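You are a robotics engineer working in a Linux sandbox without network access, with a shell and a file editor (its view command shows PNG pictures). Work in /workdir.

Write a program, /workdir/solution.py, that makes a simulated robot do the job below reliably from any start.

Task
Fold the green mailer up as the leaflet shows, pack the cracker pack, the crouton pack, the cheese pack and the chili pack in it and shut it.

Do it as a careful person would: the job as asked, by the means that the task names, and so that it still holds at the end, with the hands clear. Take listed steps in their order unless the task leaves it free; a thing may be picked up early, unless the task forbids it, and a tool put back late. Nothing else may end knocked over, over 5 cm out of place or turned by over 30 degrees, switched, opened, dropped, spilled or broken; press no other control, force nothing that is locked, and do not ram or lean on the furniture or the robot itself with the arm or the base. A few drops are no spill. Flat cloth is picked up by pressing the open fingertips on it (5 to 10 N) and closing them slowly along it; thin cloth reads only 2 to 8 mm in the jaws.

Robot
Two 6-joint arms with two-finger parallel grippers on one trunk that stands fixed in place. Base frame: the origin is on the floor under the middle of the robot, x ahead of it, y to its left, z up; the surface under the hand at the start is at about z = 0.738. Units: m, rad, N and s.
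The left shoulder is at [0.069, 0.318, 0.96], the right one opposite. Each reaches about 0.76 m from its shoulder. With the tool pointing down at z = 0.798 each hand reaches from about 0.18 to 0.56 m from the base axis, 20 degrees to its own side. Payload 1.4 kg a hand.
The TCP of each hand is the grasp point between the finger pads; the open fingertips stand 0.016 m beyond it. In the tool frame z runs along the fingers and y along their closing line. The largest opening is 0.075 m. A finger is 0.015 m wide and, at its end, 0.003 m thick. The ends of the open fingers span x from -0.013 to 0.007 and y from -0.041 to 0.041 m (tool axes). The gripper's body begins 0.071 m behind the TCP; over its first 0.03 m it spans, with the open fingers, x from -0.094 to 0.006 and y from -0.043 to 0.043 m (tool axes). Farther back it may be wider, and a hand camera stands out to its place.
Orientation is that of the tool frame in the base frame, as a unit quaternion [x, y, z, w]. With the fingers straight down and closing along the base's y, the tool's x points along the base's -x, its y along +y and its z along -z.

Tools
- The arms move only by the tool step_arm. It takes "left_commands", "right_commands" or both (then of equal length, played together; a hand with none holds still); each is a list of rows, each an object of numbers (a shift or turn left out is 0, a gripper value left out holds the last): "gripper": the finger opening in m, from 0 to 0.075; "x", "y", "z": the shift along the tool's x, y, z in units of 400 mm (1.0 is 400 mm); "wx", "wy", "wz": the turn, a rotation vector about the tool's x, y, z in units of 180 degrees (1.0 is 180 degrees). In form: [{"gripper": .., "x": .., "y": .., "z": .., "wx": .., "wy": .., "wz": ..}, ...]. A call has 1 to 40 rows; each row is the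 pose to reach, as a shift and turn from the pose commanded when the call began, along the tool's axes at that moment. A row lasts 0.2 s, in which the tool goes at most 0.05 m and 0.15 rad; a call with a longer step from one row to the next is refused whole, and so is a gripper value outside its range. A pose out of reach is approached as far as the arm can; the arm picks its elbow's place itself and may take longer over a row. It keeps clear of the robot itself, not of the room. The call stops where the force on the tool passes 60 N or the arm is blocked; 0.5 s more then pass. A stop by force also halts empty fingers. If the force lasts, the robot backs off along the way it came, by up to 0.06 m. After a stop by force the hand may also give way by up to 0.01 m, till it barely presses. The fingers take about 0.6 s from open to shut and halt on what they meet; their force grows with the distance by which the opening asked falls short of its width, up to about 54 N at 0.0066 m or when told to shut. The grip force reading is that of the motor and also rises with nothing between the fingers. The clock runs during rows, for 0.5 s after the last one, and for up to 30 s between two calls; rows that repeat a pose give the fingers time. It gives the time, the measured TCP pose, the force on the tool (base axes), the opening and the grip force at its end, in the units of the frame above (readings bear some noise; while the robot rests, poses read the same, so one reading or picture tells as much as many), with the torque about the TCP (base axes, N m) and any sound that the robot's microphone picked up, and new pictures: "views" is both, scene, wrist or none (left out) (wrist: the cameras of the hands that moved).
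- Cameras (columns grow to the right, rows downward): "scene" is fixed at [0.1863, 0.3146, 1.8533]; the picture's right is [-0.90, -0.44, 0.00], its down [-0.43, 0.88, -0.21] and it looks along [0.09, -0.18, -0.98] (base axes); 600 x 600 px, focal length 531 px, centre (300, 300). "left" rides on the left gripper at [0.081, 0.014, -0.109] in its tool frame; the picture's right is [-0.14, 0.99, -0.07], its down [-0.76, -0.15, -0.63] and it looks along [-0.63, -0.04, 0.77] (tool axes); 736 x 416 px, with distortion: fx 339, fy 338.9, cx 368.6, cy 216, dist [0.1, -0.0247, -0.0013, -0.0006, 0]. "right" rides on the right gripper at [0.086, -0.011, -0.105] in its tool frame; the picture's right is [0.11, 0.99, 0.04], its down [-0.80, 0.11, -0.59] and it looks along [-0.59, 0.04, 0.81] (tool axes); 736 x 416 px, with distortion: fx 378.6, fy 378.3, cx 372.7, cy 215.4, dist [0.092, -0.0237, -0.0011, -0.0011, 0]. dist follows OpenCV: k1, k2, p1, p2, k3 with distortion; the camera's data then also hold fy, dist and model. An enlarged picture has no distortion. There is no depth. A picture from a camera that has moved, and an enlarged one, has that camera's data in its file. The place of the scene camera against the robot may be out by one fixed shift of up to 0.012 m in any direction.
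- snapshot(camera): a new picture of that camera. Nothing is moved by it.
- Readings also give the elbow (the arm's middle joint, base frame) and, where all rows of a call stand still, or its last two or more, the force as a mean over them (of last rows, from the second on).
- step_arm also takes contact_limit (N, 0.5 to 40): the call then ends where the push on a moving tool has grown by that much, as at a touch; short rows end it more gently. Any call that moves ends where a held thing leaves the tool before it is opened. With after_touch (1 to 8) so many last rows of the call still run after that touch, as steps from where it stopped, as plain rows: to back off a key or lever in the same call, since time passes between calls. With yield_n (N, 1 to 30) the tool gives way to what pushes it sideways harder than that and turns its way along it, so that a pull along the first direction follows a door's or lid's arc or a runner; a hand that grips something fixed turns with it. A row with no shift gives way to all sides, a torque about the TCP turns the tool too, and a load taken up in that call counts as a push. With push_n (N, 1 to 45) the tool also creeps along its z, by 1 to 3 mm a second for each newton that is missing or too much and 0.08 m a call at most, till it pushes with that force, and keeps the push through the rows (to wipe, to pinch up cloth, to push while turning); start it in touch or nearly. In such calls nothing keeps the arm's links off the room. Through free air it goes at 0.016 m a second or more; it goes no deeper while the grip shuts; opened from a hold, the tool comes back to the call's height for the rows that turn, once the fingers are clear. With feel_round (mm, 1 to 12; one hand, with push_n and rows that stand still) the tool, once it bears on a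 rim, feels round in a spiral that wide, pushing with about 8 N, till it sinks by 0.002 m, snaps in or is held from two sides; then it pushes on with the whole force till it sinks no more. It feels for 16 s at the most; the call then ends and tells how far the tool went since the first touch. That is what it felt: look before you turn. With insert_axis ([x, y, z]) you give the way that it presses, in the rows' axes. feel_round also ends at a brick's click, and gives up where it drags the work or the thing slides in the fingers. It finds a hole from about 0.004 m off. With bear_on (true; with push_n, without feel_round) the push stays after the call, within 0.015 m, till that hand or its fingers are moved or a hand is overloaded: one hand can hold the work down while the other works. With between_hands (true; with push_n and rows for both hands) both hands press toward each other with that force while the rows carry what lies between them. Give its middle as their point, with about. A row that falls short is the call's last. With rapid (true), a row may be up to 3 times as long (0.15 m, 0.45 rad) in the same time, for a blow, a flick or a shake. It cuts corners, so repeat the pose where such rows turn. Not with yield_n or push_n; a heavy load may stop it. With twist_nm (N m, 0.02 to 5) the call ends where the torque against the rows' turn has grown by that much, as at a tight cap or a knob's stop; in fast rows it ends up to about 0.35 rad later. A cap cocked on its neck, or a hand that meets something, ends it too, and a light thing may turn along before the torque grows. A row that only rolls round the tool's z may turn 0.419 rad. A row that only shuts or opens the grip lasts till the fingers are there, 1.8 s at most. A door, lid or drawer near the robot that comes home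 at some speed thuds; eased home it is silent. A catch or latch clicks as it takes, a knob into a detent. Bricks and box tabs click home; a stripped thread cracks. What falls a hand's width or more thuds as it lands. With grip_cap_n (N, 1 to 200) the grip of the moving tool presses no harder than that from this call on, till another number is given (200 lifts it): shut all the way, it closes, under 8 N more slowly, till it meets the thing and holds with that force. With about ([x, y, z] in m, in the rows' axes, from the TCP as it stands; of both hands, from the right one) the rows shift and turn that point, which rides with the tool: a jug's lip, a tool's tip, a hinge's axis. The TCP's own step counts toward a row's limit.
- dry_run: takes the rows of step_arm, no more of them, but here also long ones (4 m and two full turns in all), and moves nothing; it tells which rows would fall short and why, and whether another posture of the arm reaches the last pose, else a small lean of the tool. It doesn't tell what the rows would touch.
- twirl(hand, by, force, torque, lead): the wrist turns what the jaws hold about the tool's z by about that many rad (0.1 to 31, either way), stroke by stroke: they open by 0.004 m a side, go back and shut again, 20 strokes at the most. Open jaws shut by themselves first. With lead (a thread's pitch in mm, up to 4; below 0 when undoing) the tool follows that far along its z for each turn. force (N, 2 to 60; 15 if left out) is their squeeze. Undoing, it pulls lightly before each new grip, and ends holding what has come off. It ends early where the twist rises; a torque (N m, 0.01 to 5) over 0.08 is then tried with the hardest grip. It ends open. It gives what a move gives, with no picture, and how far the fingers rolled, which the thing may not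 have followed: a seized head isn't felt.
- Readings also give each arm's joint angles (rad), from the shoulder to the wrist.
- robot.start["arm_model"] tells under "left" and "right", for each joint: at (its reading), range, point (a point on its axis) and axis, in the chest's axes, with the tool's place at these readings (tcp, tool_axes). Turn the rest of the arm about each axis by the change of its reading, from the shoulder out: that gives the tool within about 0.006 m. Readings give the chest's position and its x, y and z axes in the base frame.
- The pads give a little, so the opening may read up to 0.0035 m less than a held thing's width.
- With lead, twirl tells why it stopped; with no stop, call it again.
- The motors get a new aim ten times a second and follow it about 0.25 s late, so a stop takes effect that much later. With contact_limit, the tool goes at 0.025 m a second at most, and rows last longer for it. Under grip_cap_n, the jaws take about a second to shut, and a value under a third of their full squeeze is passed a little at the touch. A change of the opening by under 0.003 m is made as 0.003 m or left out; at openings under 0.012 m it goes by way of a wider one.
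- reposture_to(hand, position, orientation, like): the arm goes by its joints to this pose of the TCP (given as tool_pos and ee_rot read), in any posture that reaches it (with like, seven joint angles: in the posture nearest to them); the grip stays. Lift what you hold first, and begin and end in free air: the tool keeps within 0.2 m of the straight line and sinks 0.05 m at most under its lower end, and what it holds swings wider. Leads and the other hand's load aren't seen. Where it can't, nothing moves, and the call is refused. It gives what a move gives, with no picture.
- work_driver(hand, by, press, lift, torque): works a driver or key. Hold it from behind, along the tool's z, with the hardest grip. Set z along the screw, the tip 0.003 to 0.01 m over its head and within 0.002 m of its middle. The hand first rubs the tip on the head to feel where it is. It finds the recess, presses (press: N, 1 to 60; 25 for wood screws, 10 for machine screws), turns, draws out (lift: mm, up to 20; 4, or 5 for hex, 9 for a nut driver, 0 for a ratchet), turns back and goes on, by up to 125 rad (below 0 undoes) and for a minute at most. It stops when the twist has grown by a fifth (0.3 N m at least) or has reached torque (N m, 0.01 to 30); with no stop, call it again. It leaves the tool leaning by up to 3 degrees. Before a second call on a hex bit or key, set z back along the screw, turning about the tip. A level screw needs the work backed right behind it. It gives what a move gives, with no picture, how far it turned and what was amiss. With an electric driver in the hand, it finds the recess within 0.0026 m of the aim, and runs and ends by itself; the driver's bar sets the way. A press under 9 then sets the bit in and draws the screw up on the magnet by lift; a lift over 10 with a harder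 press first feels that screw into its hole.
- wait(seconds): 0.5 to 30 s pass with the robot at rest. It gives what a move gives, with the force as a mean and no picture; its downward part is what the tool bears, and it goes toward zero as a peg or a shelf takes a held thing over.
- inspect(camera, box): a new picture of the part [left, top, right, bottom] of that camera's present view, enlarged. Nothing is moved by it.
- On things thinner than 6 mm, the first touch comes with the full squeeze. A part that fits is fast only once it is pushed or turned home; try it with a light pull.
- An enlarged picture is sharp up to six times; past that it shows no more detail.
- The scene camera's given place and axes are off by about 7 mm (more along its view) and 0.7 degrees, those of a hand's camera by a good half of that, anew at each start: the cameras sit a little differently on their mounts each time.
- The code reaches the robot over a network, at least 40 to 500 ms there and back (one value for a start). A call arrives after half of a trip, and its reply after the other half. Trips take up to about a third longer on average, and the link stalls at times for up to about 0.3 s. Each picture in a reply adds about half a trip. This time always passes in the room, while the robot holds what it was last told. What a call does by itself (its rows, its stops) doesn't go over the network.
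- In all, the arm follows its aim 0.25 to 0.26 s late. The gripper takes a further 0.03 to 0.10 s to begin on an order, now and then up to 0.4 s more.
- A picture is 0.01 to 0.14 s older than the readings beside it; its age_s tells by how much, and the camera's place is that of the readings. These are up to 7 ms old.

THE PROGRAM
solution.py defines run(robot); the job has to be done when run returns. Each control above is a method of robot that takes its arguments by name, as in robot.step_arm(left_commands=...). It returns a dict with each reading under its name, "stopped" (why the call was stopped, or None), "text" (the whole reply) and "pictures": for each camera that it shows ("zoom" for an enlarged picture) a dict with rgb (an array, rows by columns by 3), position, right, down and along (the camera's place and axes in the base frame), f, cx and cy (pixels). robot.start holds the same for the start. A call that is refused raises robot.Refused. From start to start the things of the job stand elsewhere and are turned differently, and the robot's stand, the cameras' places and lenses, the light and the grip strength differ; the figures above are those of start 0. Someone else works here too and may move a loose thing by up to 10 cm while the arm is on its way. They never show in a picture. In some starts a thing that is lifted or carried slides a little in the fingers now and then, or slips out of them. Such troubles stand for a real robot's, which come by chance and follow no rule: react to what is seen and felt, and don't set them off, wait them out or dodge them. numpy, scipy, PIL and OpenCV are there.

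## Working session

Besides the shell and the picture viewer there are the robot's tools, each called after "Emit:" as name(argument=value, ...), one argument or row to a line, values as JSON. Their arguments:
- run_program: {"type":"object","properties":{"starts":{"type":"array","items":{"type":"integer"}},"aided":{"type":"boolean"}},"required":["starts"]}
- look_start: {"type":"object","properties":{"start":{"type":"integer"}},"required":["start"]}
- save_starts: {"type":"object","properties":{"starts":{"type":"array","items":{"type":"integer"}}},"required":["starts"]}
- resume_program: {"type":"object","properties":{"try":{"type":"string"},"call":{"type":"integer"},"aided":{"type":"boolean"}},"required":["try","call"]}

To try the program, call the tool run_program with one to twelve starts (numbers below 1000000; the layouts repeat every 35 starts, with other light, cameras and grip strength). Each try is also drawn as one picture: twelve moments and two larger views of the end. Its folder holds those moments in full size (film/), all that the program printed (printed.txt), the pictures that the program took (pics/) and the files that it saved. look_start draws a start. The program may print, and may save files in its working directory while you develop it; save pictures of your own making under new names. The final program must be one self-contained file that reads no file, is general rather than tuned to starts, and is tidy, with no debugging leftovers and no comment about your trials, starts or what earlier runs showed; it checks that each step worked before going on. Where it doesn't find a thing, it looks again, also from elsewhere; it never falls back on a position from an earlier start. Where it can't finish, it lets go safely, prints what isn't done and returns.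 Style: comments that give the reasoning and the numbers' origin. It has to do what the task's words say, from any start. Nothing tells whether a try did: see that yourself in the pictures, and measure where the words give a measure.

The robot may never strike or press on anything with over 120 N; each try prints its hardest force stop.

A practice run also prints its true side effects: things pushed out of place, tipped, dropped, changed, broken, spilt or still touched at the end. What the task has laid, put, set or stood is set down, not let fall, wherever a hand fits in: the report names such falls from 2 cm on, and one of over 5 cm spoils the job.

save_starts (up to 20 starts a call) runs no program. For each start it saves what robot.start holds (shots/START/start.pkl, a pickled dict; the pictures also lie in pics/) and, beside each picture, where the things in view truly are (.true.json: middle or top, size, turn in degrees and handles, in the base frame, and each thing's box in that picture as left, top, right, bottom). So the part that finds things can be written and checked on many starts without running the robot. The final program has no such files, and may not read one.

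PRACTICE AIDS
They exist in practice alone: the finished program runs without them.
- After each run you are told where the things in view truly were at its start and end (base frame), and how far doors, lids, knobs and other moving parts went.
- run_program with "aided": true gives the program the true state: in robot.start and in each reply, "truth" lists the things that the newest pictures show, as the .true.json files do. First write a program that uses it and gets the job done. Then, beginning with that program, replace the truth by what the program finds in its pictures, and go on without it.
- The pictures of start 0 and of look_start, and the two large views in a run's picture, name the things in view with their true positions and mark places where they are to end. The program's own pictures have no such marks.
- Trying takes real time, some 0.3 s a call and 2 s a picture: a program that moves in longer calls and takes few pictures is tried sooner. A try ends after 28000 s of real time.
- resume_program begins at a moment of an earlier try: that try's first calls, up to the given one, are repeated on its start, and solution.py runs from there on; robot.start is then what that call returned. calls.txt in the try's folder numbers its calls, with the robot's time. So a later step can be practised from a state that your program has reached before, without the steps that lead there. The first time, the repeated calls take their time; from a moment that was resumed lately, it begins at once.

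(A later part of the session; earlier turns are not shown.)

Emit:
run_program(
  starts=[47,52,49,53,48,54,41,36,38,43,44,51],
  aided=true,
)

```text
start 47: the program ran to its end; ended at 1487 s after 846 calls; force stops 0; side effects: none; picture: runs/087_start47/film.png
truly, at the start (base frame, m): green mailer middle [0.404, 0.084, 0.74], turned -120.0 degrees; cracker pack middle [0.663, 0.166, 0.748], turned 172.0 degrees; green mailer inside top [0.407, 0.082, 0.742], turned -120.0 degrees; crouton pack middle [0.521, 0.398, 0.748], turned -82.0 degrees; cheese pack middle [0.423, -0.224, 0.748], turned 139.0 degrees; chili pack middle [0.326, -0.251, 0.747], turned 127.0 degrees; green mailer right wall top middle [0.319, -0.063, 0.74], turned to 0.0 degrees (shut 90.0, open 0.0); green mailer right inner wall middle [0.302, -0.093, 0.74], turned to 0.0 degrees (shut 90.0, open 0.0); green mailer right outer wall middle [0.336, -0.033, 0.74], turned to 0.0 degrees (shut 90.0, open 0.0); green mailer left front ear middle [0.386, 0.243, 0.74], turned to -0.0 degrees (shut 90.0, open 0.0); green mailer front wall middle [0.321, 0.132, 0.74], turned to 0.0 degrees (shut 90.0, open 0.0); green mailer right back ear middle [0.421, -0.074, 0.74], turned to 0.0 degrees (shut 90.0, open 0.0); green mailer right front ear middle [0.258, 0.019, 0.74], turned to -0.0 degrees (shut 90.0, open 0.0); green mailer left outer wall middle [0.471, 0.201, 0.74], turned to 0.0 degrees (shut 90.0, open 0.0); green mailer left wall top middle [0.488, 0.232, 0.74], turned to 0.0 degrees (shut 90.0, open 0.0); green mailer left inner wall middle [0.505, 0.261, 0.74], turned to 0.0 degrees (shut 90.0, open 0.0)
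truly, at the end (base frame, m): green mailer middle [0.439, -0.015, 0.74], turned -96.0 degrees; green mailer right wall top middle [0.428, -0.115, 0.803], turned to 93.2 degrees (shut 90.0, open 0.0); green mailer right lid wing middle [0.429, -0.107, 0.778], turned to 89.0 degrees (shut 90.0, open 0.0); green mailer right outer wall middle [0.427, -0.118, 0.772], turned to 89.6 degrees (shut 90.0, open 0.0); green mailer left wall top middle [0.45, 0.084, 0.803], turned to 90.9 degrees (shut 90.0, open 0.0); green mailer right inner wall middle [0.428, -0.111, 0.772], turned to 86.2 degrees (shut 90.0, open 0.0); green mailer left lid wing middle [0.449, 0.077, 0.778], turned to 89.0 degrees (shut 90.0, open 0.0); green mailer left outer wall middle [0.45, 0.088, 0.772], turned to 89.6 degrees (shut 90.0, open 0.0); green mailer front wall middle [0.375, -0.008, 0.772], turned to 89.3 degrees (shut 90.0, open 0.0); green mailer left inner wall middle [0.449, 0.081, 0.772], turned to 88.5 degrees (shut 90.0, open 0.0); green mailer tuck flap middle [0.378, -0.008, 0.771], turned to 88.4 degrees (shut 90.0, open 0.0); green mailer lid middle [0.439, -0.015, 0.801], turned to 91.1 degrees (shut 90.0, open 0.0); green mailer back wall middle [0.502, -0.022, 0.772], turned to 91.0 degrees (shut 90.0, open 0.0)
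truly, parts that move: green mailer right wall top turns from 90 (shut) to 0 (open) degrees: 0 at the start, 0 to 99.1 on the way, 93.2 at the end; green mailer right inner wall turns from 90 (shut) to 0 (open) degrees: 0 at the start, 0 to 108.2 on the way, 86.2 at the end; green mailer right outer wall turns from 90 (shut) to 0 (open) degrees: 0 at the start, 0 to 90.4 on the way, 89.6 at the end; green mailer left front ear turns from 90 (shut) to 0 (open) degrees: -0 at the start, -1 to 163 on the way, 89.6 at the end; green mailer front wall turns from 90 (shut) to 0 (open) degrees: 0 at the start, 0 to 134.7 on the way, 89.3 at the end; green mailer right back ear turns from 90 (shut) to 0 (open) degrees: 0 at the start, 0 to 156.3 on the way, 89.6 at the end; green mailer right front ear turns from 90 (shut) to 0 (open) degrees: -0 at the start, -1 to 163.5 on the way, 89.6 at the end; green mailer left outer wall turns from 90 (shut) to 0 (open) degrees: 0 at the start, 0 to 90.4 on the way, 89.6 at the end
A pack slipped over the tray and can't be taken up again; it stays where it fell.

start 52: the program ran to its end; ended at 1764 s after 862 calls; force stops 0; side effects: none; picture: runs/087_start52/film.png
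truly, at the start (base frame, m): green mailer middle [0.529, 0.104, 0.742], turned 45.0 degrees; cracker pack middle [0.594, -0.132, 0.749], turned -91.0 degrees; green mailer inside top [0.526, 0.107, 0.744], turned 45.0 degrees; crouton pack middle [0.719, 0.445, 0.749], turned 31.0 degrees; cheese pack middle [0.433, -0.239, 0.749], turned -99.0 degrees; chili pack middle [0.591, 0.412, 0.749], turned 70.0 degrees; green mailer left inner wall middle [0.385, -0.041, 0.742], turned to 0.0 degrees (shut 90.0, open 0.0); green mailer tuck flap middle [0.33, 0.301, 0.742], turned to -0.0 degrees (shut 90.0, open 0.0); green mailer lid middle [0.394, 0.237, 0.742], turned to -0.0 degrees (shut 90.0, open 0.0); green mailer left wall top middle [0.409, -0.017, 0.742], turned to 0.0 degrees (shut 90.0, open 0.0); green mailer left lid wing middle [0.312, 0.156, 0.742], turned to 0.0 degrees (shut 90.0, open 0.0); green mailer left back ear middle [0.371, 0.079, 0.742], turned to 0.0 degrees (shut 90.0, open 0.0); green mailer left outer wall middle [0.434, 0.008, 0.742], turned to 0.0 degrees (shut 90.0, open 0.0); green mailer back wall middle [0.461, 0.171, 0.742], turned to -0.0 degrees (shut 90.0, open 0.0); green mailer right lid wing middle [0.475, 0.32, 0.742], turned to 0.0 degrees (shut 90.0, open 0.0); green mailer left front ear middle [0.505, -0.054, 0.742], turned to -0.0 degrees (shut 90.0, open 0.0)
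truly, at the end (base frame, m): green mailer middle [0.455, -0.011, 0.742], turned -94.0 degrees; green mailer right wall top middle [0.449, -0.111, 0.805], turned to 90.6 degrees (shut 90.0, open 0.0); green mailer right lid wing middle [0.449, -0.103, 0.779], turned to 89.0 degrees (shut 90.0, open 0.0); green mailer right outer wall middle [0.448, -0.114, 0.774], turned to 89.6 degrees (shut 90.0, open 0.0); green mailer right inner wall middle [0.449, -0.107, 0.774], turned to 88.8 degrees (shut 90.0, open 0.0); green mailer left wall top middle [0.461, 0.089, 0.805], turned to 90.4 degrees (shut 90.0, open 0.0); green mailer front wall middle [0.391, -0.007, 0.773], turned to 89.4 degrees (shut 90.0, open 0.0); green mailer tuck flap middle [0.394, -0.007, 0.772], turned to 88.4 degrees (shut 90.0, open 0.0); green mailer left lid wing middle [0.461, 0.082, 0.779], turned to 89.0 degrees (shut 90.0, open 0.0); green mailer left outer wall middle [0.461, 0.093, 0.774], turned to 89.6 degrees (shut 90.0, open 0.0); green mailer left inner wall middle [0.461, 0.086, 0.774], turned to 89.0 degrees (shut 90.0, open 0.0); green mailer lid middle [0.455, -0.011, 0.803], turned to 91.2 degrees (shut 90.0, open 0.0); green mailer back wall middle [0.518, -0.015, 0.774], turned to 90.9 degrees (shut 90.0, open 0.0)
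truly, parts that move: green mailer left inner wall turns from 90 (shut) to 0 (open) degrees: 0 at the start, -1.6 to 107.4 on the way, 89 at the end; green mailer tuck flap turns from 90 (shut) to 0 (open) degrees: -0 at the start, -7.2 to 113.5 on the way, 88.4 at the end; green mailer lid turns from 90 (shut) to 0 (open) degrees: -0 at the start, -1.9 to 91.2 on the way, 91.2 at the end; green mailer left wall top turns from 90 (shut) to 0 (open) degrees: 0 at the start, -1.6 to 98.7 on the way, 90.4 at the end; green mailer left lid wing turns from 90 (shut) to 0 (open) degrees: 0 at the start, -0.3 to 95.7 on the way, 89 at the end; green mailer left back ear turns from 90 (shut) to 0 (open) degrees: 0 at the start, -3.3 to 157 on the way, 89.6 at the end; green mailer left outer wall turns from 90 (shut) to 0 (open) degrees: 0 at the start, -2.9 to 90.4 on the way, 89.6 at the end; green mailer back wall turns from 90 (shut) to 0 (open) degrees: -0 at the start, -1.7 to 91.2 on the way, 90.9 at the end

start 49: the program ran to its end; ended at 1474 s after 827 calls; force stops 0; side effects: none; picture: runs/087_start49/film.png
truly, at the start (base frame, m): green mailer middle [0.285, 0.151, 0.736], turned -93.0 degrees; cracker pack middle [0.416, -0.054, 0.743], turned -130.0 degrees; green mailer inside top [0.289, 0.151, 0.738], turned -93.0 degrees; crouton pack middle [0.522, 0.341, 0.743], turned -112.0 degrees; cheese pack middle [0.371, -0.203, 0.743], turned 131.0 degrees; chili pack middle [0.329, 0.488, 0.742], turned 67.0 degrees; green mailer left outer wall middle [0.293, 0.286, 0.736], turned to 0.0 degrees (shut 90.0, open 0.0); green mailer left wall top middle [0.295, 0.321, 0.736], turned to 0.0 degrees (shut 90.0, open 0.0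); green mailer left front ear middle [0.199, 0.285, 0.736], turned to -0.0 degrees (shut 90.0, open 0.0); green mailer left inner wall middle [0.297, 0.355, 0.736], turned to 0.0 degrees (shut 90.0, open 0.0); green mailer right inner wall middle [0.273, -0.053, 0.736], turned to 0.0 degrees (shut 90.0, open 0.0); green mailer right wall top middle [0.275, -0.019, 0.736], turned to 0.0 degrees (shut 90.0, open 0.0); green mailer right outer wall middle [0.277, 0.016, 0.736], turned to 0.0 degrees (shut 90.0, open 0.0); green mailer left back ear middle [0.387, 0.274, 0.736], turned to 0.0 degrees (shut 90.0, open 0.0); green mailer right back ear middle [0.371, 0.017, 0.736], turned to 0.0 degrees (shut 90.0, open 0.0); green mailer right front ear middle [0.183, 0.028, 0.736], turned to -0.0 degrees (shut 90.0, open 0.0)
truly, at the end (base frame, m): green mailer middle [0.463, -0.007, 0.736], turned -95.0 degrees; green mailer right wall top middle [0.453, -0.106, 0.799], turned to 91.9 degrees (shut 90.0, open 0.0); green mailer right lid wing middle [0.454, -0.099, 0.773], turned to 88.6 degrees (shut 90.0, open 0.0); green mailer right outer wall middle [0.453, -0.11, 0.768], turned to 89.6 degrees (shut 90.0, open 0.0); green mailer right inner wall middle [0.454, -0.103, 0.768], turned to 87.8 degrees (shut 90.0, open 0.0); green mailer left wall top middle [0.472, 0.093, 0.799], turned to 90.8 degrees (shut 90.0, open 0.0); green mailer front wall middle [0.398, -0.001, 0.768], turned to 89.3 degrees (shut 90.0, open 0.0); green mailer tuck flap middle [0.401, -0.001, 0.767], turned to 88.4 degrees (shut 90.0, open 0.0); green mailer left lid wing middle [0.471, 0.085, 0.773], turned to 89.0 degrees (shut 90.0, open 0.0); green mailer left outer wall middle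 [0.472, 0.096, 0.768], turned to 89.6 degrees (shut 90.0, open 0.0); green mailer left inner wall middle [0.471, 0.089, 0.768], turned to 88.6 degrees (shut 90.0, open 0.0); green mailer lid middle [0.463, -0.007, 0.797], turned to 91.2 degrees (shut 90.0, open 0.0); green mailer back wall middle [0.526, -0.013, 0.768], turned to 90.9 degrees (shut 90.0, open 0.0)
truly, parts that move: green mailer left outer wall turns from 90 (shut) to 0 (open) degrees: 0 at the start, 0 to 90.4 on the way, 89.6 at the end; green mailer left wall top turns from 90 (shut) to 0 (open) degrees: 0 at the start, 0 to 98.7 on the way, 90.8 at the end; green mailer left front ear turns from 90 (shut) to 0 (open) degrees: -0 at the start, -3.9 to 161.4 on the way, 89.6 at the end; green mailer left inner wall turns from 90 (shut) to 0 (open) degrees: 0 at the start, 0 to 110.6 on the way, 88.6 at the end; green mailer right inner wall turns from 90 (shut) to 0 (open) degrees: 0 at the start, 0 to 110.6 on the way, 87.8 at the end; green mailer right wall top turns from 90 (shut) to 0 (open) degrees: 0 at the start, 0 to 98.7 on the way, 91.9 at the end; green mailer right outer wall turns from 90 (shut) to 0 (open) degrees: 0 at the start, 0 to 90.4 on the way, 89.6 at the end; green mailer left back ear turns from 90 (shut) to 0 (open) degrees: 0 at the start, 0 to 157.9 on the way, 89.6 at the end

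start 53: the program ran to its end; ended at 1611 s after 869 calls; force stops 0; side effects: none; picture: runs/087_start53/film.png
truly, at the start (base frame, m): green mailer middle [0.3, 0.134, 0.746], turned -110.0 degrees; cracker pack middle [0.409, 0.478, 0.753], turned -153.0 degrees; green mailer inside top [0.304, 0.133, 0.747], turned -110.0 degrees; crouton pack middle [0.243, 0.411, 0.753], turned 7.0 degrees; cheese pack middle [0.297, -0.129, 0.752], turned -26.0 degrees; chili pack middle [0.425, -0.137, 0.753], turned 80.0 degrees; green mailer right outer wall middle [0.254, 0.007, 0.746], turned to 0.0 degrees (shut 90.0, open 0.0); green mailer left front ear middle [0.256, 0.287, 0.746], turned to -0.0 degrees (shut 90.0, open 0.0); green mailer right wall top middle [0.242, -0.025, 0.746], turned to 0.0 degrees (shut 90.0, open 0.0); green mailer left outer wall middle [0.346, 0.261, 0.746], turned to 0.0 degrees (shut 90.0, open 0.0); green mailer left wall top middle [0.358, 0.294, 0.746], turned to 0.0 degrees (shut 90.0, open 0.0); green mailer right back ear middle [0.345, -0.019, 0.746], turned to 0.0 degrees (shut 90.0, open 0.0); green mailer right inner wall middle [0.23, -0.058, 0.746], turned to 0.0 degrees (shut 90.0, open 0.0); green mailer right front ear middle [0.168, 0.046, 0.746], turned to -0.0 degrees (shut 90.0, open 0.0); green mailer left inner wall middle [0.37, 0.326, 0.746], turned to 0.0 degrees (shut 90.0, open 0.0); green mailer front wall middle [0.211, 0.167, 0.746], turned to 0.0 degrees (shut 90.0, open 0.0)
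truly, at the end (base frame, m): green mailer middle [0.459, -0.018, 0.746], turned -98.0 degrees; green mailer right wall top middle [0.445, -0.118, 0.808], turned to 93.3 degrees (shut 90.0, open 0.0); green mailer right lid wing middle [0.446, -0.11, 0.783], turned to 89.0 degrees (shut 90.0, open 0.0); green mailer right outer wall middle [0.445, -0.121, 0.777], turned to 89.6 degrees (shut 90.0, open 0.0); green mailer right inner wall middle [0.446, -0.114, 0.777], turned to 86.0 degrees (shut 90.0, open 0.0); green mailer left wall top middle [0.472, 0.081, 0.809], turned to 90.7 degrees (shut 90.0, open 0.0); green mailer front wall middle [0.395, -0.01, 0.777], turned to 89.3 degrees (shut 90.0, open 0.0); green mailer tuck flap middle [0.398, -0.01, 0.776], turned to 88.5 degrees (shut 90.0, open 0.0); green mailer left lid wing middle [0.471, 0.073, 0.783], turned to 89.0 degrees (shut 90.0, open 0.0); green mailer left outer wall middle [0.473, 0.084, 0.777], turned to 89.6 degrees (shut 90.0, open 0.0); green mailer left inner wall middle [0.472, 0.077, 0.778], turned to 88.6 degrees (shut 90.0, open 0.0); green mailer lid middle [0.459, -0.018, 0.806], turned to 91.1 degrees (shut 90.0, open 0.0); green mailer back wall middle [0.521, -0.027, 0.777], turned to 91.0 degrees (shut 90.0, open 0.0)
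truly, parts that move: green mailer right outer wall turns from 90 (shut) to 0 (open) degrees: 0 at the start, 0 to 90.4 on the way, 89.6 at the end; green mailer left front ear turns from 90 (shut) to 0 (open) degrees: -0 at the start, -0.1 to 162.8 on the way, 89.6 at the end; green mailer right wall top turns from 90 (shut) to 0 (open) degrees: 0 at the start, -0.1 to 99.1 on the way, 93.3 at the end; green mailer left outer wall turns from 90 (shut) to 0 (open) degrees: 0 at the start, 0 to 90.4 on the way, 89.6 at the end; green mailer left wall top turns from 90 (shut) to 0 (open) degrees: 0 at the start, 0 to 98.9 on the way, 90.7 at the end; green mailer right back ear turns from 90 (shut) to 0 (open) degrees: 0 at the start, 0 to 156.7 on the way, 89.6 at the end; green mailer right inner wall turns from 90 (shut) to 0 (open) degrees: 0 at the start, 0 to 109.4 on the way, 86 at the end; green mailer right front ear turns from 90 (shut) to 0 (open) degrees: -0 at the start, -0 to 158.7 on the way, 89.6 at the end

start 48: the program ran to its end; ended at 1615 s after 908 calls; force stops 0; side effects: tb croutons broken; picture: runs/087_start48/film.png
truly, at the start (base frame, m): green mailer middle [0.461, 0.229, 0.748], turned -83.0 degrees; cracker pack middle [0.492, 0.532, 0.757], turned -97.0 degrees; green mailer inside top [0.465, 0.23, 0.75], turned -83.0 degrees; crouton pack middle [0.641, 0.445, 0.757], turned -77.0 degrees; cheese pack middle [0.466, -0.107, 0.756], turned -176.0 degrees; chili pack middle [0.653, -0.073, 0.755], turned 27.0 degrees; green mailer front wall middle [0.366, 0.218, 0.748], turned to 0.0 degrees (shut 90.0, open 0.0); green mailer left front ear middle [0.352, 0.346, 0.748], turned to -0.0 degrees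 (shut 90.0, open 0.0); green mailer left outer wall middle [0.445, 0.363, 0.748], turned to 0.0 degrees (shut 90.0, open 0.0); green mailer right front ear middle [0.382, 0.09, 0.748], turned to -0.0 degrees (shut 90.0, open 0.0); green mailer left wall top middle [0.441, 0.398, 0.748], turned to 0.0 degrees (shut 90.0, open 0.0); green mailer left inner wall middle [0.437, 0.432, 0.748], turned to 0.0 degrees (shut 90.0, open 0.0); green mailer right outer wall middle [0.477, 0.095, 0.748], turned to 0.0 degrees (shut 90.0, open 0.0); green mailer back wall middle [0.556, 0.24, 0.748], turned to -0.0 degrees (shut 90.0, open 0.0); green mailer right wall top middle [0.481, 0.061, 0.748], turned to 0.0 degrees (shut 90.0, open 0.0); green mailer left back ear middle [0.539, 0.368, 0.748], turned to 0.0 degrees (shut 90.0, open 0.0)
truly, at the end (base frame, m): green mailer middle [0.45, 0.017, 0.748], turned -88.0 degrees; green mailer right wall top middle [0.454, -0.084, 0.812], turned to 89.8 degrees (shut 90.0, open 0.0); green mailer left wall top middle [0.446, 0.117, 0.811], turned to 90.5 degrees (shut 90.0, open 0.0); green mailer right lid wing middle [0.452, -0.076, 0.788], turned to 89.0 degrees (shut 90.0, open 0.0); green mailer left lid wing middle [0.445, 0.109, 0.788], turned to 88.9 degrees (shut 90.0, open 0.0); green mailer right outer wall middle [0.454, -0.087, 0.78], turned to 89.6 degrees (shut 90.0, open 0.0); green mailer left outer wall middle [0.446, 0.12, 0.78], turned to 89.6 degrees (shut 90.0, open 0.0); green mailer left inner wall middle [0.446, 0.113, 0.78], turned to 89.0 degrees (shut 90.0, open 0.0); green mailer tuck flap middle [0.388, 0.014, 0.784], turned to 91.1 degrees (shut 90.0, open 0.0); green mailer front wall middle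 [0.385, 0.014, 0.78], turned to 89.1 degrees (shut 90.0, open 0.0); green mailer lid middle [0.45, 0.017, 0.812], turned to 88.5 degrees (shut 90.0, open 0.0); green mailer back wall middle [0.513, 0.019, 0.78], turned to 91.2 degrees (shut 90.0, open 0.0)
truly, parts that move: green mailer front wall turns from 90 (shut) to 0 (open) degrees: 0 at the start, 0 to 134.6 on the way, 89.1 at the end; green mailer left front ear turns from 90 (shut) to 0 (open) degrees: -0 at the start, -0.8 to 160.5 on the way, 89.6 at the end; green mailer left outer wall turns from 90 (shut) to 0 (open) degrees: 0 at the start, 0 to 90.4 on the way, 89.6 at the end; green mailer right front ear turns from 90 (shut) to 0 (open) degrees: -0 at the start, -0.8 to 161.1 on the way, 89.6 at the end; green mailer left wall top turns from 90 (shut) to 0 (open) degrees: 0 at the start, 0 to 98.7 on the way, 90.5 at the end; green mailer left inner wall turns from 90 (shut) to 0 (open) degrees: 0 at the start, 0 to 109.6 on the way, 89 at the end; green mailer right outer wall turns from 90 (shut) to 0 (open) degrees: 0 at the start, 0 to 90.5 on the way, 89.6 at the end; green mailer back wall turns from 90 (shut) to 0 (open) degrees: -0 at the start, -0.2 to 91.2 on the way, 91.2 at the end

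start 54: the program ran to its end; ended at 1334 s after 777 calls; force stops 0; side effects: none; picture: runs/087_start54/film.png
truly, at the start (base frame, m): green mailer middle [0.423, 0.088, 0.738], turned -97.0 degrees; cracker pack middle [0.495, 0.448, 0.745], turned -127.0 degrees; green mailer inside top [0.427, 0.087, 0.74], turned -97.0 degrees; crouton pack middle [0.757, 0.303, 0.745], turned -55.0 degrees; cheese pack middle [0.506, -0.263, 0.745], turned -1.0 degrees; chili pack middle [0.355, -0.306, 0.745], turned 150.0 degrees; green mailer right front ear middle [0.313, -0.028, 0.738], turned to -0.0 degrees (shut 90.0, open 0.0); green mailer left front ear middle [0.346, 0.227, 0.738], turned to -0.0 degrees (shut 90.0, open 0.0); green mailer right outer wall middle [0.405, -0.046, 0.738], turned to 0.0 degrees (shut 90.0, open 0.0); green mailer right wall top middle [0.401, -0.081, 0.738], turned to 0.0 degrees (shut 90.0, open 0.0); green mailer right inner wall middle [0.396, -0.115, 0.738], turned to 0.0 degrees (shut 90.0, open 0.0); green mailer left outer wall middle [0.44, 0.221, 0.738], turned to 0.0 degrees (shut 90.0, open 0.0); green mailer front wall middle [0.328, 0.1, 0.738], turned to 0.0 degrees (shut 90.0, open 0.0); green mailer left wall top middle [0.445, 0.256, 0.738], turned to 0.0 degrees (shut 90.0, open 0.0); green mailer left inner wall middle [0.449, 0.29, 0.738], turned to 0.0 degrees (shut 90.0, open 0.0); green mailer left back ear middle [0.533, 0.203, 0.738], turned to 0.0 degrees (shut 90.0, open 0.0)
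truly, at the end (base frame, m): green mailer middle [0.444, -0.023, 0.738], turned -94.0 degrees; green mailer right wall top middle [0.438, -0.123, 0.801], turned to 91.4 degrees (shut 90.0, open 0.0); green mailer left wall top middle [0.451, 0.077, 0.801], turned to 91.4 degrees (shut 90.0, open 0.0); green mailer right lid wing middle [0.439, -0.115, 0.776], turned to 88.4 degrees (shut 90.0, open 0.0); green mailer right outer wall middle [0.438, -0.126, 0.77], turned to 89.6 degrees (shut 90.0, open 0.0); green mailer right inner wall middle [0.438, -0.119, 0.77], turned to 88.6 degrees (shut 90.0, open 0.0); green mailer front wall middle [0.38, -0.019, 0.77], turned to 89.3 degrees (shut 90.0, open 0.0); green mailer tuck flap middle [0.383, -0.019, 0.769], turned to 88.2 degrees (shut 90.0, open 0.0); green mailer left lid wing middle [0.451, 0.069, 0.776], turned to 89.0 degrees (shut 90.0, open 0.0); green mailer left outer wall middle [0.451, 0.08, 0.77], turned to 89.6 degrees (shut 90.0, open 0.0); green mailer left inner wall middle [0.45, 0.073, 0.77], turned to 87.9 degrees (shut 90.0, open 0.0); green mailer lid middle [0.445, -0.023, 0.799], turned to 91.4 degrees (shut 90.0, open 0.0); green mailer back wall middle [0.508, -0.027, 0.77], turned to 90.7 degrees (shut 90.0, open 0.0)
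truly, parts that move: green mailer right front ear turns from 90 (shut) to 0 (open) degrees: -0 at the start, -2.7 to 157.6 on the way, 89.6 at the end; green mailer left front ear turns from 90 (shut) to 0 (open) degrees: -0 at the start, -2.7 to 163.2 on the way, 89.6 at the end; green mailer right outer wall turns from 90 (shut) to 0 (open) degrees: 0 at the start, 0 to 90.4 on the way, 89.6 at the end; green mailer right wall top turns from 90 (shut) to 0 (open) degrees: 0 at the start, 0 to 99 on the way, 91.4 at the end; green mailer right inner wall turns from 90 (shut) to 0 (open) degrees: 0 at the start, 0 to 110.4 on the way, 88.6 at the end; green mailer left outer wall turns from 90 (shut) to 0 (open) degrees: 0 at the start, 0 to 90.4 on the way, 89.6 at the end; green mailer front wall turns from 90 (shut) to 0 (open) degrees: 0 at the start, 0 to 135.8 on the way, 89.3 at the end; green mailer left wall top turns from 90 (shut) to 0 (open) degrees: 0 at the start, 0 to 98.8 on the way, 91.4 at the end

start 41: the program ran to its end; ended at 1546 s after 811 calls; force stops 0; side effects: none; picture: runs/087_start41/film.png
truly, at the start (base frame, m): green mailer middle [0.36, 0.224, 0.745], turned -65.0 degrees; cracker pack middle [0.341, 0.625, 0.753], turned -138.0 degrees; green mailer inside top [0.364, 0.225, 0.747], turned -65.0 degrees; crouton pack middle [0.45, -0.117, 0.753], turned 95.0 degrees; cheese pack middle [0.394, 0.522, 0.752], turned 158.0 degrees; chili pack middle [0.35, -0.047, 0.752], turned -174.0 degrees; green mailer right front ear middle [0.33, 0.067, 0.745], turned to -0.0 degrees (shut 90.0, open 0.0); green mailer right outer wall middle [0.418, 0.102, 0.745], turned to 0.0 degrees (shut 90.0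, open 0.0); green mailer right wall top middle [0.432, 0.07, 0.745], turned to 0.0 degrees (shut 90.0, open 0.0); green mailer front wall middle [0.274, 0.183, 0.745], turned to 0.0 degrees (shut 90.0, open 0.0); green mailer right inner wall middle [0.447, 0.039, 0.745], turned to 0.0 degrees (shut 90.0, open 0.0); green mailer left inner wall middle [0.273, 0.408, 0.745], turned to 0.0 degrees (shut 90.0, open 0.0); green mailer left wall top middle [0.288, 0.377, 0.745], turned to 0.0 degrees (shut 90.0, open 0.0); green mailer left outer wall middle [0.302, 0.346, 0.745], turned to 0.0 degrees (shut 90.0, open 0.0); green mailer left back ear middle [0.39, 0.38, 0.745], turned to 0.0 degrees (shut 90.0, open 0.0); green mailer left front ear middle [0.22, 0.3, 0.745], turned to -0.0 degrees (shut 90.0, open 0.0)
truly, at the end (base frame, m): green mailer middle [0.46, 0.002, 0.745], turned -93.0 degrees; green mailer right wall top middle [0.456, -0.098, 0.808], turned to 91.2 degrees (shut 90.0, open 0.0); green mailer right front ear middle [0.42, -0.096, 0.776], turned to 89.6 degrees (shut 90.0, open 0.0); green mailer left wall top middle [0.465, 0.103, 0.808], turned to 90.9 degrees (shut 90.0, open 0.0); green mailer right lid wing middle [0.456, -0.09, 0.782], turned to 88.4 degrees (shut 90.0, open 0.0); green mailer right outer wall middle [0.455, -0.101, 0.777], turned to 89.6 degrees (shut 90.0, open 0.0); green mailer right inner wall middle [0.456, -0.094, 0.777], turned to 88.8 degrees (shut 90.0, open 0.0); green mailer left lid wing middle [0.465, 0.095, 0.782], turned to 89.0 degrees (shut 90.0, open 0.0); green mailer left outer wall middle [0.465, 0.106, 0.777], turned to 89.6 degrees (shut 90.0, open 0.0); green mailer left inner wall middle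 [0.465, 0.099, 0.777], turned to 88.5 degrees (shut 90.0, open 0.0); green mailer front wall middle [0.396, 0.006, 0.776], turned to 89.3 degrees (shut 90.0, open 0.0); green mailer tuck flap middle [0.399, 0.005, 0.775], turned to 88.3 degrees (shut 90.0, open 0.0); green mailer lid middle [0.461, 0.002, 0.806], turned to 91.3 degrees (shut 90.0, open 0.0); green mailer back wall middle [0.524, -0.001, 0.777], turned to 90.8 degrees (shut 90.0, open 0.0)
truly, parts that move: green mailer right front ear turns from 90 (shut) to 0 (open) degrees: -0 at the start, -1.1 to 158 on the way, 89.6 at the end; green mailer right outer wall turns from 90 (shut) to 0 (open) degrees: 0 at the start, 0 to 90.4 on the way, 89.6 at the end; green mailer right wall top turns from 90 (shut) to 0 (open) degrees: 0 at the start, 0 to 98.7 on the way, 91.2 at the end; green mailer front wall turns from 90 (shut) to 0 (open) degrees: 0 at the start, 0 to 134.8 on the way, 89.3 at the end; green mailer right inner wall turns from 90 (shut) to 0 (open) degrees: 0 at the start, 0 to 109.3 on the way, 88.8 at the end; green mailer left inner wall turns from 90 (shut) to 0 (open) degrees: 0 at the start, 0 to 110.6 on the way, 88.5 at the end; green mailer left wall top turns from 90 (shut) to 0 (open) degrees: 0 at the start, 0 to 96.8 on the way, 90.9 at the end; green mailer left outer wall turns from 90 (shut) to 0 (open) degrees: 0 at the start, 0 to 90.4 on the way, 89.6 at the end

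start 36: the program ran to its end; ended at 1324 s after 727 calls; force stops 0; side effects: none; picture: runs/087_start36/film.png
truly, at the start (base frame, m): green mailer middle [0.351, 0.107, 0.749], turned -67.0 degrees; cracker pack middle [0.536, -0.257, 0.756], turned 66.0 degrees; green mailer inside top [0.355, 0.109, 0.751], turned -67.0 degrees; crouton pack middle [0.457, 0.395, 0.756], turned 153.0 degrees; cheese pack middle [0.299, 0.473, 0.756], turned -127.0 degrees; chili pack middle [0.622, 0.021, 0.756], turned 104.0 degrees; green mailer left back ear middle [0.389, 0.262, 0.749], turned to 0.0 degrees (shut 90.0, open 0.0); green mailer left inner wall middle [0.273, 0.296, 0.749], turned to 0.0 degrees (shut 90.0, open 0.0); green mailer left wall top middle [0.286, 0.264, 0.749], turned to 0.0 degrees (shut 90.0, open 0.0); green mailer left outer wall middle [0.299, 0.232, 0.749], turned to 0.0 degrees (shut 90.0, open 0.0); green mailer left lid wing middle [0.483, 0.287, 0.749], turned to 0.0 degrees (shut 90.0, open 0.0); green mailer left front ear middle [0.215, 0.19, 0.749], turned to -0.0 degrees (shut 90.0, open 0.0); green mailer back wall middle [0.439, 0.144, 0.749], turned to -0.0 degrees (shut 90.0, open 0.0); green mailer lid middle [0.526, 0.18, 0.749], turned to 0.0 degrees (shut 90.0, open 0.0); green mailer front wall middle [0.263, 0.071, 0.749], turned to 0.0 degrees (shut 90.0, open 0.0); green mailer tuck flap middle [0.609, 0.214, 0.749], turned to -0.0 degrees (shut 90.0, open 0.0)
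truly, at the end (base frame, m): green mailer middle [0.454, -0.027, 0.749], turned -95.0 degrees; green mailer right wall top middle [0.445, -0.127, 0.812], turned to 91.0 degrees (shut 90.0, open 0.0); green mailer left wall top middle [0.463, 0.073, 0.812], turned to 90.0 degrees (shut 90.0, open 0.0); green mailer right lid wing middle [0.446, -0.119, 0.786], turned to 88.7 degrees (shut 90.0, open 0.0); green mailer right outer wall middle [0.444, -0.13, 0.781], turned to 89.6 degrees (shut 90.0, open 0.0); green mailer right inner wall middle [0.445, -0.123, 0.781], turned to 88.7 degrees (shut 90.0, open 0.0); green mailer left lid wing middle [0.463, 0.065, 0.786], turned to 89.0 degrees (shut 90.0, open 0.0); green mailer left outer wall middle [0.464, 0.076, 0.781], turned to 89.6 degrees (shut 90.0, open 0.0); green mailer left inner wall middle [0.463, 0.069, 0.781], turned to 89.3 degrees (shut 90.0, open 0.0); green mailer front wall middle [0.39, -0.021, 0.781], turned to 89.3 degrees (shut 90.0, open 0.0); green mailer tuck flap middle [0.393, -0.021, 0.78], turned to 88.2 degrees (shut 90.0, open 0.0); green mailer lid middle [0.455, -0.027, 0.81], turned to 91.4 degrees (shut 90.0, open 0.0); green mailer back wall middle [0.517, -0.033, 0.781], turned to 90.7 degrees (shut 90.0, open 0.0)
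truly, parts that move: green mailer left back ear turns from 90 (shut) to 0 (open) degrees: 0 at the start, 0 to 154.5 on the way, 89.6 at the end; green mailer left inner wall turns from 90 (shut) to 0 (open) degrees: 0 at the start, 0 to 110.2 on the way, 89.3 at the end; green mailer left wall top turns from 90 (shut) to 0 (open) degrees: 0 at the start, 0 to 98.9 on the way, 90 at the end; green mailer left outer wall turns from 90 (shut) to 0 (open) degrees: 0 at the start, 0 to 90.4 on the way, 89.6 at the end; green mailer left lid wing turns from 90 (shut) to 0 (open) degrees: 0 at the start, 0 to 95 on the way, 89 at the end; green mailer left front ear turns from 90 (shut) to 0 (open) degrees: -0 at the start, -3.1 to 162.6 on the way, 89.6 at the end; green mailer back wall turns from 90 (shut) to 0 (open) degrees: -0 at the start, -0.1 to 91.2 on the way, 90.7 at the end; green mailer lid turns from 90 (shut) to 0 (open) degrees: 0 at the start, -2.8 to 91.4 on the way, 91.4 at the end

start 38: the program ran to its end; ended at 1571 s after 791 calls; force stops 0; side effects: none; picture: runs/087_start38/film.png
truly, at the start (base frame, m): green mailer middle [0.469, 0.107, 0.741], turned -72.0 degrees; cracker pack middle [0.674, 0.51, 0.749], turned 86.0 degrees; green mailer inside top [0.473, 0.108, 0.742], turned -72.0 degrees; crouton pack middle [0.458, 0.436, 0.749], turned -21.0 degrees; cheese pack middle [0.515, -0.216, 0.748], turned 59.0 degrees; chili pack middle [0.656, -0.097, 0.747], turned -171.0 degrees; green mailer right front ear middle [0.418, -0.044, 0.741], turned to -0.0 degrees (shut 90.0, open 0.0); dome lid middle [0.367, 0.714, 0.748], turned 103.0 degrees; green mailer front wall middle [0.378, 0.078, 0.741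], turned to 0.0 degrees (shut 90.0, open 0.0); wooden taster spoon middle [0.243, 0.801, 0.788], turned -78.0 degrees; green mailer right outer wall middle [0.51, -0.022, 0.741], turned to 0.0 degrees (shut 90.0, open 0.0); green mailer right wall top middle [0.521, -0.055, 0.741], turned to 0.0 degrees (shut 90.0, open 0.0); green mailer right inner wall middle [0.531, -0.088, 0.741], turned to 0.0 degrees (shut 90.0, open 0.0); wooden taster spoon middle [0.232, 0.85, 0.788], turned -78.0 degrees; dome lid middle [0.482, 0.755, 0.748], turned 119.0 degrees; green mailer left front ear middle [0.34, 0.201, 0.741], turned to -0.0 degrees (shut 90.0, open 0.0)
truly, at the end (base frame, m): green mailer middle [0.464, -0.006, 0.741], turned -93.0 degrees; green mailer right wall top middle [0.46, -0.106, 0.804], turned to 91.4 degrees (shut 90.0, open 0.0); green mailer left wall top middle [0.469, 0.094, 0.804], turned to 90.8 degrees (shut 90.0, open 0.0); green mailer right lid wing middle [0.46, -0.098, 0.778], turned to 88.4 degrees (shut 90.0, open 0.0); green mailer right outer wall middle [0.459, -0.109, 0.773], turned to 89.6 degrees (shut 90.0, open 0.0); green mailer right inner wall middle [0.46, -0.102, 0.773], turned to 88.6 degrees (shut 90.0, open 0.0); green mailer left lid wing middle [0.469, 0.087, 0.778], turned to 89.0 degrees (shut 90.0, open 0.0); green mailer left outer wall middle [0.469, 0.098, 0.773], turned to 89.6 degrees (shut 90.0, open 0.0); green mailer left inner wall middle [0.469, 0.091, 0.773], turned to 88.6 degrees (shut 90.0, open 0.0); green mailer front wall middle [0.4, -0.003, 0.772], turned to 89.3 degrees (shut 90.0, open 0.0); green mailer tuck flap middle [0.403, -0.003, 0.771], turned to 88.1 degrees (shut 90.0, open 0.0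); green mailer lid middle [0.465, -0.006, 0.801], turned to 91.5 degrees (shut 90.0, open 0.0); green mailer back wall middle [0.528, -0.009, 0.772], turned to 90.7 degrees (shut 90.0, open 0.0)
truly, parts that move: green mailer right front ear turns from 90 (shut) to 0 (open) degrees: -0 at the start, -4 to 159.7 on the way, 89.6 at the end; green mailer front wall turns from 90 (shut) to 0 (open) degrees: 0 at the start, 0 to 136.6 on the way, 89.3 at the end; green mailer right outer wall turns from 90 (shut) to 0 (open) degrees: 0 at the start, 0 to 90.4 on the way, 89.6 at the end; green mailer right wall top turns from 90 (shut) to 0 (open) degrees: 0 at the start, 0 to 99.1 on the way, 91.4 at the end; green mailer right inner wall turns from 90 (shut) to 0 (open) degrees: 0 at the start, 0 to 109.9 on the way, 88.6 at the end; green mailer left front ear turns from 90 (shut) to 0 (open) degrees: -0 at the start, -4 to 163.3 on the way, 89.6 at the end; green mailer left inner wall turns from 90 (shut) to 0 (open) degrees: 0 at the start, 0 to 109.5 on the way, 88.6 at the end; green mailer left wall top turns from 90 (shut) to 0 (open) degrees: 0 at the start, 0 to 98.8 on the way, 90.8 at the end

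start 43: the program ran to its end; ended at 1577 s after 854 calls; force stops 1, the hardest at 60 N; side effects: none; picture: runs/087_start43/film.png
truly, at the start (base frame, m): green mailer middle [0.374, 0.178, 0.75], turned -50.0 degrees; cracker pack middle [0.361, -0.101, 0.757], turned 89.0 degrees; green mailer inside top [0.377, 0.18, 0.751], turned -50.0 degrees; crouton pack middle [0.461, 0.555, 0.757], turned -126.0 degrees; cheese pack middle [0.566, 0.522, 0.757], turned -176.0 degrees; chili pack middle [0.421, -0.282, 0.757], turned 89.0 degrees; green mailer left inner wall middle [0.243, 0.334, 0.75], turned to 0.0 degrees (shut 90.0, open 0.0); green mailer left wall top middle [0.265, 0.308, 0.75], turned to 0.0 degrees (shut 90.0, open 0.0); green mailer left outer wall middle [0.287, 0.281, 0.75], turned to 0.0 degrees (shut 90.0, open 0.0); green mailer left back ear middle [0.363, 0.337, 0.75], turned to 0.0 degrees (shut 90.0, open 0.0); green mailer front wall middle [0.301, 0.116, 0.75], turned to 0.0 degrees (shut 90.0, open 0.0); green mailer right front ear middle [0.384, 0.018, 0.75], turned to -0.0 degrees (shut 90.0, open 0.0); green mailer left front ear middle [0.219, 0.216, 0.75], turned to -0.0 degrees (shut 90.0, open 0.0); green mailer left lid wing middle [0.446, 0.389, 0.75], turned to 0.0 degrees (shut 90.0, open 0.0); green mailer back wall middle [0.447, 0.239, 0.75], turned to -0.0 degrees (shut 90.0, open 0.0); green mailer right outer wall middle [0.461, 0.074, 0.75], turned to 0.0 degrees (shut 90.0, open 0.0)
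truly, at the end (base frame, m): green mailer middle [0.448, -0.018, 0.75], turned -138.0 degrees; green mailer right wall top middle [0.374, -0.085, 0.813], turned to 94.3 degrees (shut 90.0, open 0.0); green mailer right outer wall middle [0.371, -0.087, 0.782], turned to 89.6 degrees (shut 90.0, open 0.0); green mailer right lid wing middle [0.38, -0.08, 0.787], turned to 88.7 degrees (shut 90.0, open 0.0); green mailer right inner wall middle [0.377, -0.082, 0.781], turned to 85.4 degrees (shut 90.0, open 0.0); green mailer front wall middle [0.405, 0.03, 0.781], turned to 89.4 degrees (shut 90.0, open 0.0); green mailer tuck flap middle [0.407, 0.028, 0.78], turned to 88.5 degrees (shut 90.0, open 0.0); green mailer lid middle [0.449, -0.018, 0.81], turned to 91.1 degrees (shut 90.0, open 0.0); green mailer back wall middle [0.491, -0.065, 0.781], turned to 91.0 degrees (shut 90.0, open 0.0); green mailer left front ear middle [0.499, 0.076, 0.78], turned to 89.6 degrees (shut 90.0, open 0.0); green mailer left wall top middle [0.523, 0.05, 0.813], turned to 90.6 degrees (shut 90.0, open 0.0); green mailer left lid wing middle [0.517, 0.044, 0.787], turned to 89.0 degrees (shut 90.0, open 0.0); green mailer left inner wall middle [0.52, 0.047, 0.782], turned to 88.7 degrees (shut 90.0, open 0.0); green mailer left outer wall middle [0.525, 0.052, 0.782], turned to 89.6 degrees (shut 90.0, open 0.0)
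truly, parts that move: green mailer left inner wall turns from 90 (shut) to 0 (open) degrees: 0 at the start, 0 to 109.1 on the way, 88.7 at the end; green mailer left wall top turns from 90 (shut) to 0 (open) degrees: 0 at the start, 0 to 99 on the way, 90.6 at the end; green mailer left outer wall turns from 90 (shut) to 0 (open) degrees: 0 at the start, 0 to 90.4 on the way, 89.6 at the end; green mailer left back ear turns from 90 (shut) to 0 (open) degrees: 0 at the start, 0 to 156.6 on the way, 89.6 at the end; green mailer front wall turns from 90 (shut) to 0 (open) degrees: 0 at the start, 0 to 134.8 on the way, 89.4 at the end; green mailer right front ear turns from 90 (shut) to 0 (open) degrees: -0 at the start, -1 to 163.6 on the way, 89.6 at the end; green mailer left front ear turns from 90 (shut) to 0 (open) degrees: -0 at the start, -1 to 162.8 on the way, 89.6 at the end; green mailer left lid wing turns from 90 (shut) to 0 (open) degrees: 0 at the start, -0.7 to 96.7 on the way, 89 at the end

start 44: the program ran to its end; ended at 1513 s after 850 calls; force stops 0; side effects: none; picture: runs/087_start44/film.png
truly, at the start (base frame, m): green mailer middle [0.392, 0.146, 0.733], turned -101.0 degrees; cracker pack middle [0.268, 0.344, 0.741], turned 18.0 degrees; green mailer inside top [0.396, 0.145, 0.735], turned -101.0 degrees; crouton pack middle [0.406, -0.169, 0.741], turned 173.0 degrees; cheese pack middle [0.579, 0.403, 0.74], turned -174.0 degrees; chili pack middle [0.298, -0.19, 0.74], turned 80.0 degrees; green mailer left front ear middle [0.324, 0.29, 0.733], turned to -0.0 degrees (shut 90.0, open 0.0); green mailer front wall middle [0.299, 0.164, 0.733], turned to 0.0 degrees (shut 90.0, open 0.0); green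 mailer right front ear middle [0.275, 0.037, 0.733], turned to -0.0 degrees (shut 90.0, open 0.0); green mailer left outer wall middle [0.418, 0.278, 0.733], turned to 0.0 degrees (shut 90.0, open 0.0); green mailer right wall top middle [0.36, -0.021, 0.733], turned to 0.0 degrees (shut 90.0, open 0.0); green mailer right inner wall middle [0.354, -0.055, 0.733], turned to 0.0 degrees (shut 90.0, open 0.0); green mailer left wall top middle [0.425, 0.312, 0.733], turned to 0.0 degrees (shut 90.0, open 0.0); green mailer right outer wall middle [0.367, 0.013, 0.733], turned to 0.0 degrees (shut 90.0, open 0.0); green mailer left inner wall middle [0.431, 0.346, 0.733], turned to 0.0 degrees (shut 90.0, open 0.0); green mailer left back ear middle [0.509, 0.254, 0.733], turned to 0.0 degrees (shut 90.0, open 0.0)
truly, at the end (base frame, m): green mailer middle [0.459, -0.02, 0.733], turned -93.0 degrees; green mailer left wall top middle [0.464, 0.08, 0.796], turned to 88.5 degrees (shut 90.0, open 0.0); green mailer right wall top middle [0.454, -0.12, 0.796], turned to 90.9 degrees (shut 90.0, open 0.0); green mailer left lid wing middle [0.464, 0.073, 0.77], turned to 89.0 degrees (shut 90.0, open 0.0); green mailer left outer wall middle [0.465, 0.084, 0.765], turned to 89.6 degrees (shut 90.0, open 0.0); green mailer right lid wing middle [0.454, -0.112, 0.77], turned to 89.0 degrees (shut 90.0, open 0.0); green mailer right outer wall middle [0.453, -0.123, 0.765], turned to 89.6 degrees (shut 90.0, open 0.0); green mailer left inner wall middle [0.464, 0.077, 0.765], turned to 90.9 degrees (shut 90.0, open 0.0); green mailer right inner wall middle [0.454, -0.116, 0.765], turned to 88.5 degrees (shut 90.0, open 0.0); green mailer front wall middle [0.395, -0.016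, 0.764], turned to 89.3 degrees (shut 90.0, open 0.0); green mailer tuck flap middle [0.398, -0.016, 0.763], turned to 88.6 degrees (shut 90.0, open 0.0); green mailer lid middle [0.459, -0.02, 0.794], turned to 91.0 degrees (shut 90.0, open 0.0); green mailer back wall middle [0.522, -0.023, 0.765], turned to 91.1 degrees (shut 90.0, open 0.0)
truly, parts that move: green mailer left front ear turns from 90 (shut) to 0 (open) degrees: -0 at the start, -2.6 to 155.6 on the way, 89.6 at the end; green mailer front wall turns from 90 (shut) to 0 (open) degrees: 0 at the start, 0 to 135.8 on the way, 89.3 at the end; green mailer right front ear turns from 90 (shut) to 0 (open) degrees: -0 at the start, -2.6 to 162.5 on the way, 89.6 at the end; green mailer left outer wall turns from 90 (shut) to 0 (open) degrees: 0 at the start, 0 to 90.5 on the way, 89.6 at the end; green mailer right wall top turns from 90 (shut) to 0 (open) degrees: 0 at the start, 0 to 98.7 on the way, 90.9 at the end; green mailer right inner wall turns from 90 (shut) to 0 (open) degrees: 0 at the start, 0 to 109.3 on the way, 88.5 at the end; green mailer left wall top turns from 90 (shut) to 0 (open) degrees: 0 at the start, 0 to 89.6 on the way, 88.5 at the end; green mailer right outer wall turns from 90 (shut) to 0 (open) degrees: 0 at the start, 0 to 90.4 on the way, 89.6 at the end

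start 51: the program ran to its end; ended at 1529 s after 713 calls; force stops 0; side effects: none; picture: runs/087_start51/film.png
truly, at the start (base frame, m): green mailer middle [0.312, 0.136, 0.74], turned -101.0 degrees; cracker pack middle [0.366, -0.297, 0.747], turned -48.0 degrees; green mailer inside top [0.316, 0.136, 0.741], turned -101.0 degrees; crouton pack middle [0.381, 0.626, 0.747], turned 43.0 degrees; cheese pack middle [0.371, -0.161, 0.747], turned -171.0 degrees; chili pack middle [0.429, 0.488, 0.746], turned 34.0 degrees; green mailer right outer wall middle [0.286, 0.004, 0.74], turned to 0.0 degrees (shut 90.0, open 0.0); green mailer right wall top middle [0.279, -0.03, 0.74], turned to 0.0 degrees (shut 90.0, open 0.0); green mailer left inner wall middle [0.351, 0.337, 0.74], turned to 0.0 degrees (shut 90.0, open 0.0); green mailer right inner wall middle [0.272, -0.064, 0.74], turned to 0.0 degrees (shut 90.0, open 0.0); green mailer left wall top middle [0.345, 0.303, 0.74], turned to 0.0 degrees (shut 90.0, open 0.0); green mailer left outer wall middle [0.338, 0.269, 0.74], turned to 0.0 degrees (shut 90.0, open 0.0); green mailer right back ear middle [0.379, -0.008, 0.74], turned to 0.0 degrees (shut 90.0, open 0.0); green mailer left front ear middle [0.244, 0.281, 0.74], turned to -0.0 degrees (shut 90.0, open 0.0); green mailer front wall middle [0.218, 0.155, 0.74], turned to 0.0 degrees (shut 90.0, open 0.0); green mailer left back ear middle [0.429, 0.245, 0.74], turned to 0.0 degrees (shut 90.0, open 0.0)
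truly, at the end (base frame, m): green mailer middle [0.451, -0.002, 0.74], turned -90.0 degrees; green mailer right wall top middle [0.45, -0.103, 0.803], turned to 92.7 degrees (shut 90.0, open 0.0); green mailer left wall top middle [0.452, 0.098, 0.803], turned to 90.9 degrees (shut 90.0, open 0.0); green mailer right lid wing middle [0.45, -0.095, 0.777], turned to 88.4 degrees (shut 90.0, open 0.0); green mailer right outer wall middle [0.45, -0.106, 0.771], turned to 89.6 degrees (shut 90.0, open 0.0); green mailer right inner wall middle [0.45, -0.099, 0.771], turned to 87.2 degrees (shut 90.0, open 0.0); green mailer front wall middle [0.387, -0.002, 0.771], turned to 89.3 degrees (shut 90.0, open 0.0); green mailer tuck flap middle [0.39, -0.002, 0.77], turned to 88.5 degrees (shut 90.0, open 0.0); green mailer left lid wing middle [0.452, 0.09, 0.777], turned to 89.0 degrees (shut 90.0, open 0.0); green mailer left outer wall middle [0.452, 0.101, 0.771], turned to 89.6 degrees (shut 90.0, open 0.0); green mailer left inner wall middle [0.452, 0.094, 0.772], turned to 88.4 degrees (shut 90.0, open 0.0); green mailer lid middle [0.451, -0.002, 0.8], turned to 91.1 degrees (shut 90.0, open 0.0); green mailer back wall middle [0.514, -0.003, 0.771], turned to 91.0 degrees (shut 90.0, open 0.0)
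truly, parts that move: green mailer right outer wall turns from 90 (shut) to 0 (open) degrees: 0 at the start, 0 to 90.4 on the way, 89.6 at the end; green mailer right wall top turns from 90 (shut) to 0 (open) degrees: 0 at the start, 0 to 98.7 on the way, 92.7 at the end; green mailer left inner wall turns from 90 (shut) to 0 (open) degrees: 0 at the start, 0 to 108.2 on the way, 88.4 at the end; green mailer right inner wall turns from 90 (shut) to 0 (open) degrees: 0 at the start, 0 to 107.5 on the way, 87.2 at the end; green mailer left wall top turns from 90 (shut) to 0 (open) degrees: 0 at the start, 0 to 95.9 on the way, 90.9 at the end; green mailer left outer wall turns from 90 (shut) to 0 (open) degrees: 0 at the start, 0 to 90.4 on the way, 89.6 at the end; green mailer right back ear turns from 90 (shut) to 0 (open) degrees: 0 at the start, 0 to 152.6 on the way, 89.6 at the end; green mailer left front ear turns from 90 (shut) to 0 (open) degrees: -0 at the start, -1 to 162.7 on the way, 89.6 at the end
```

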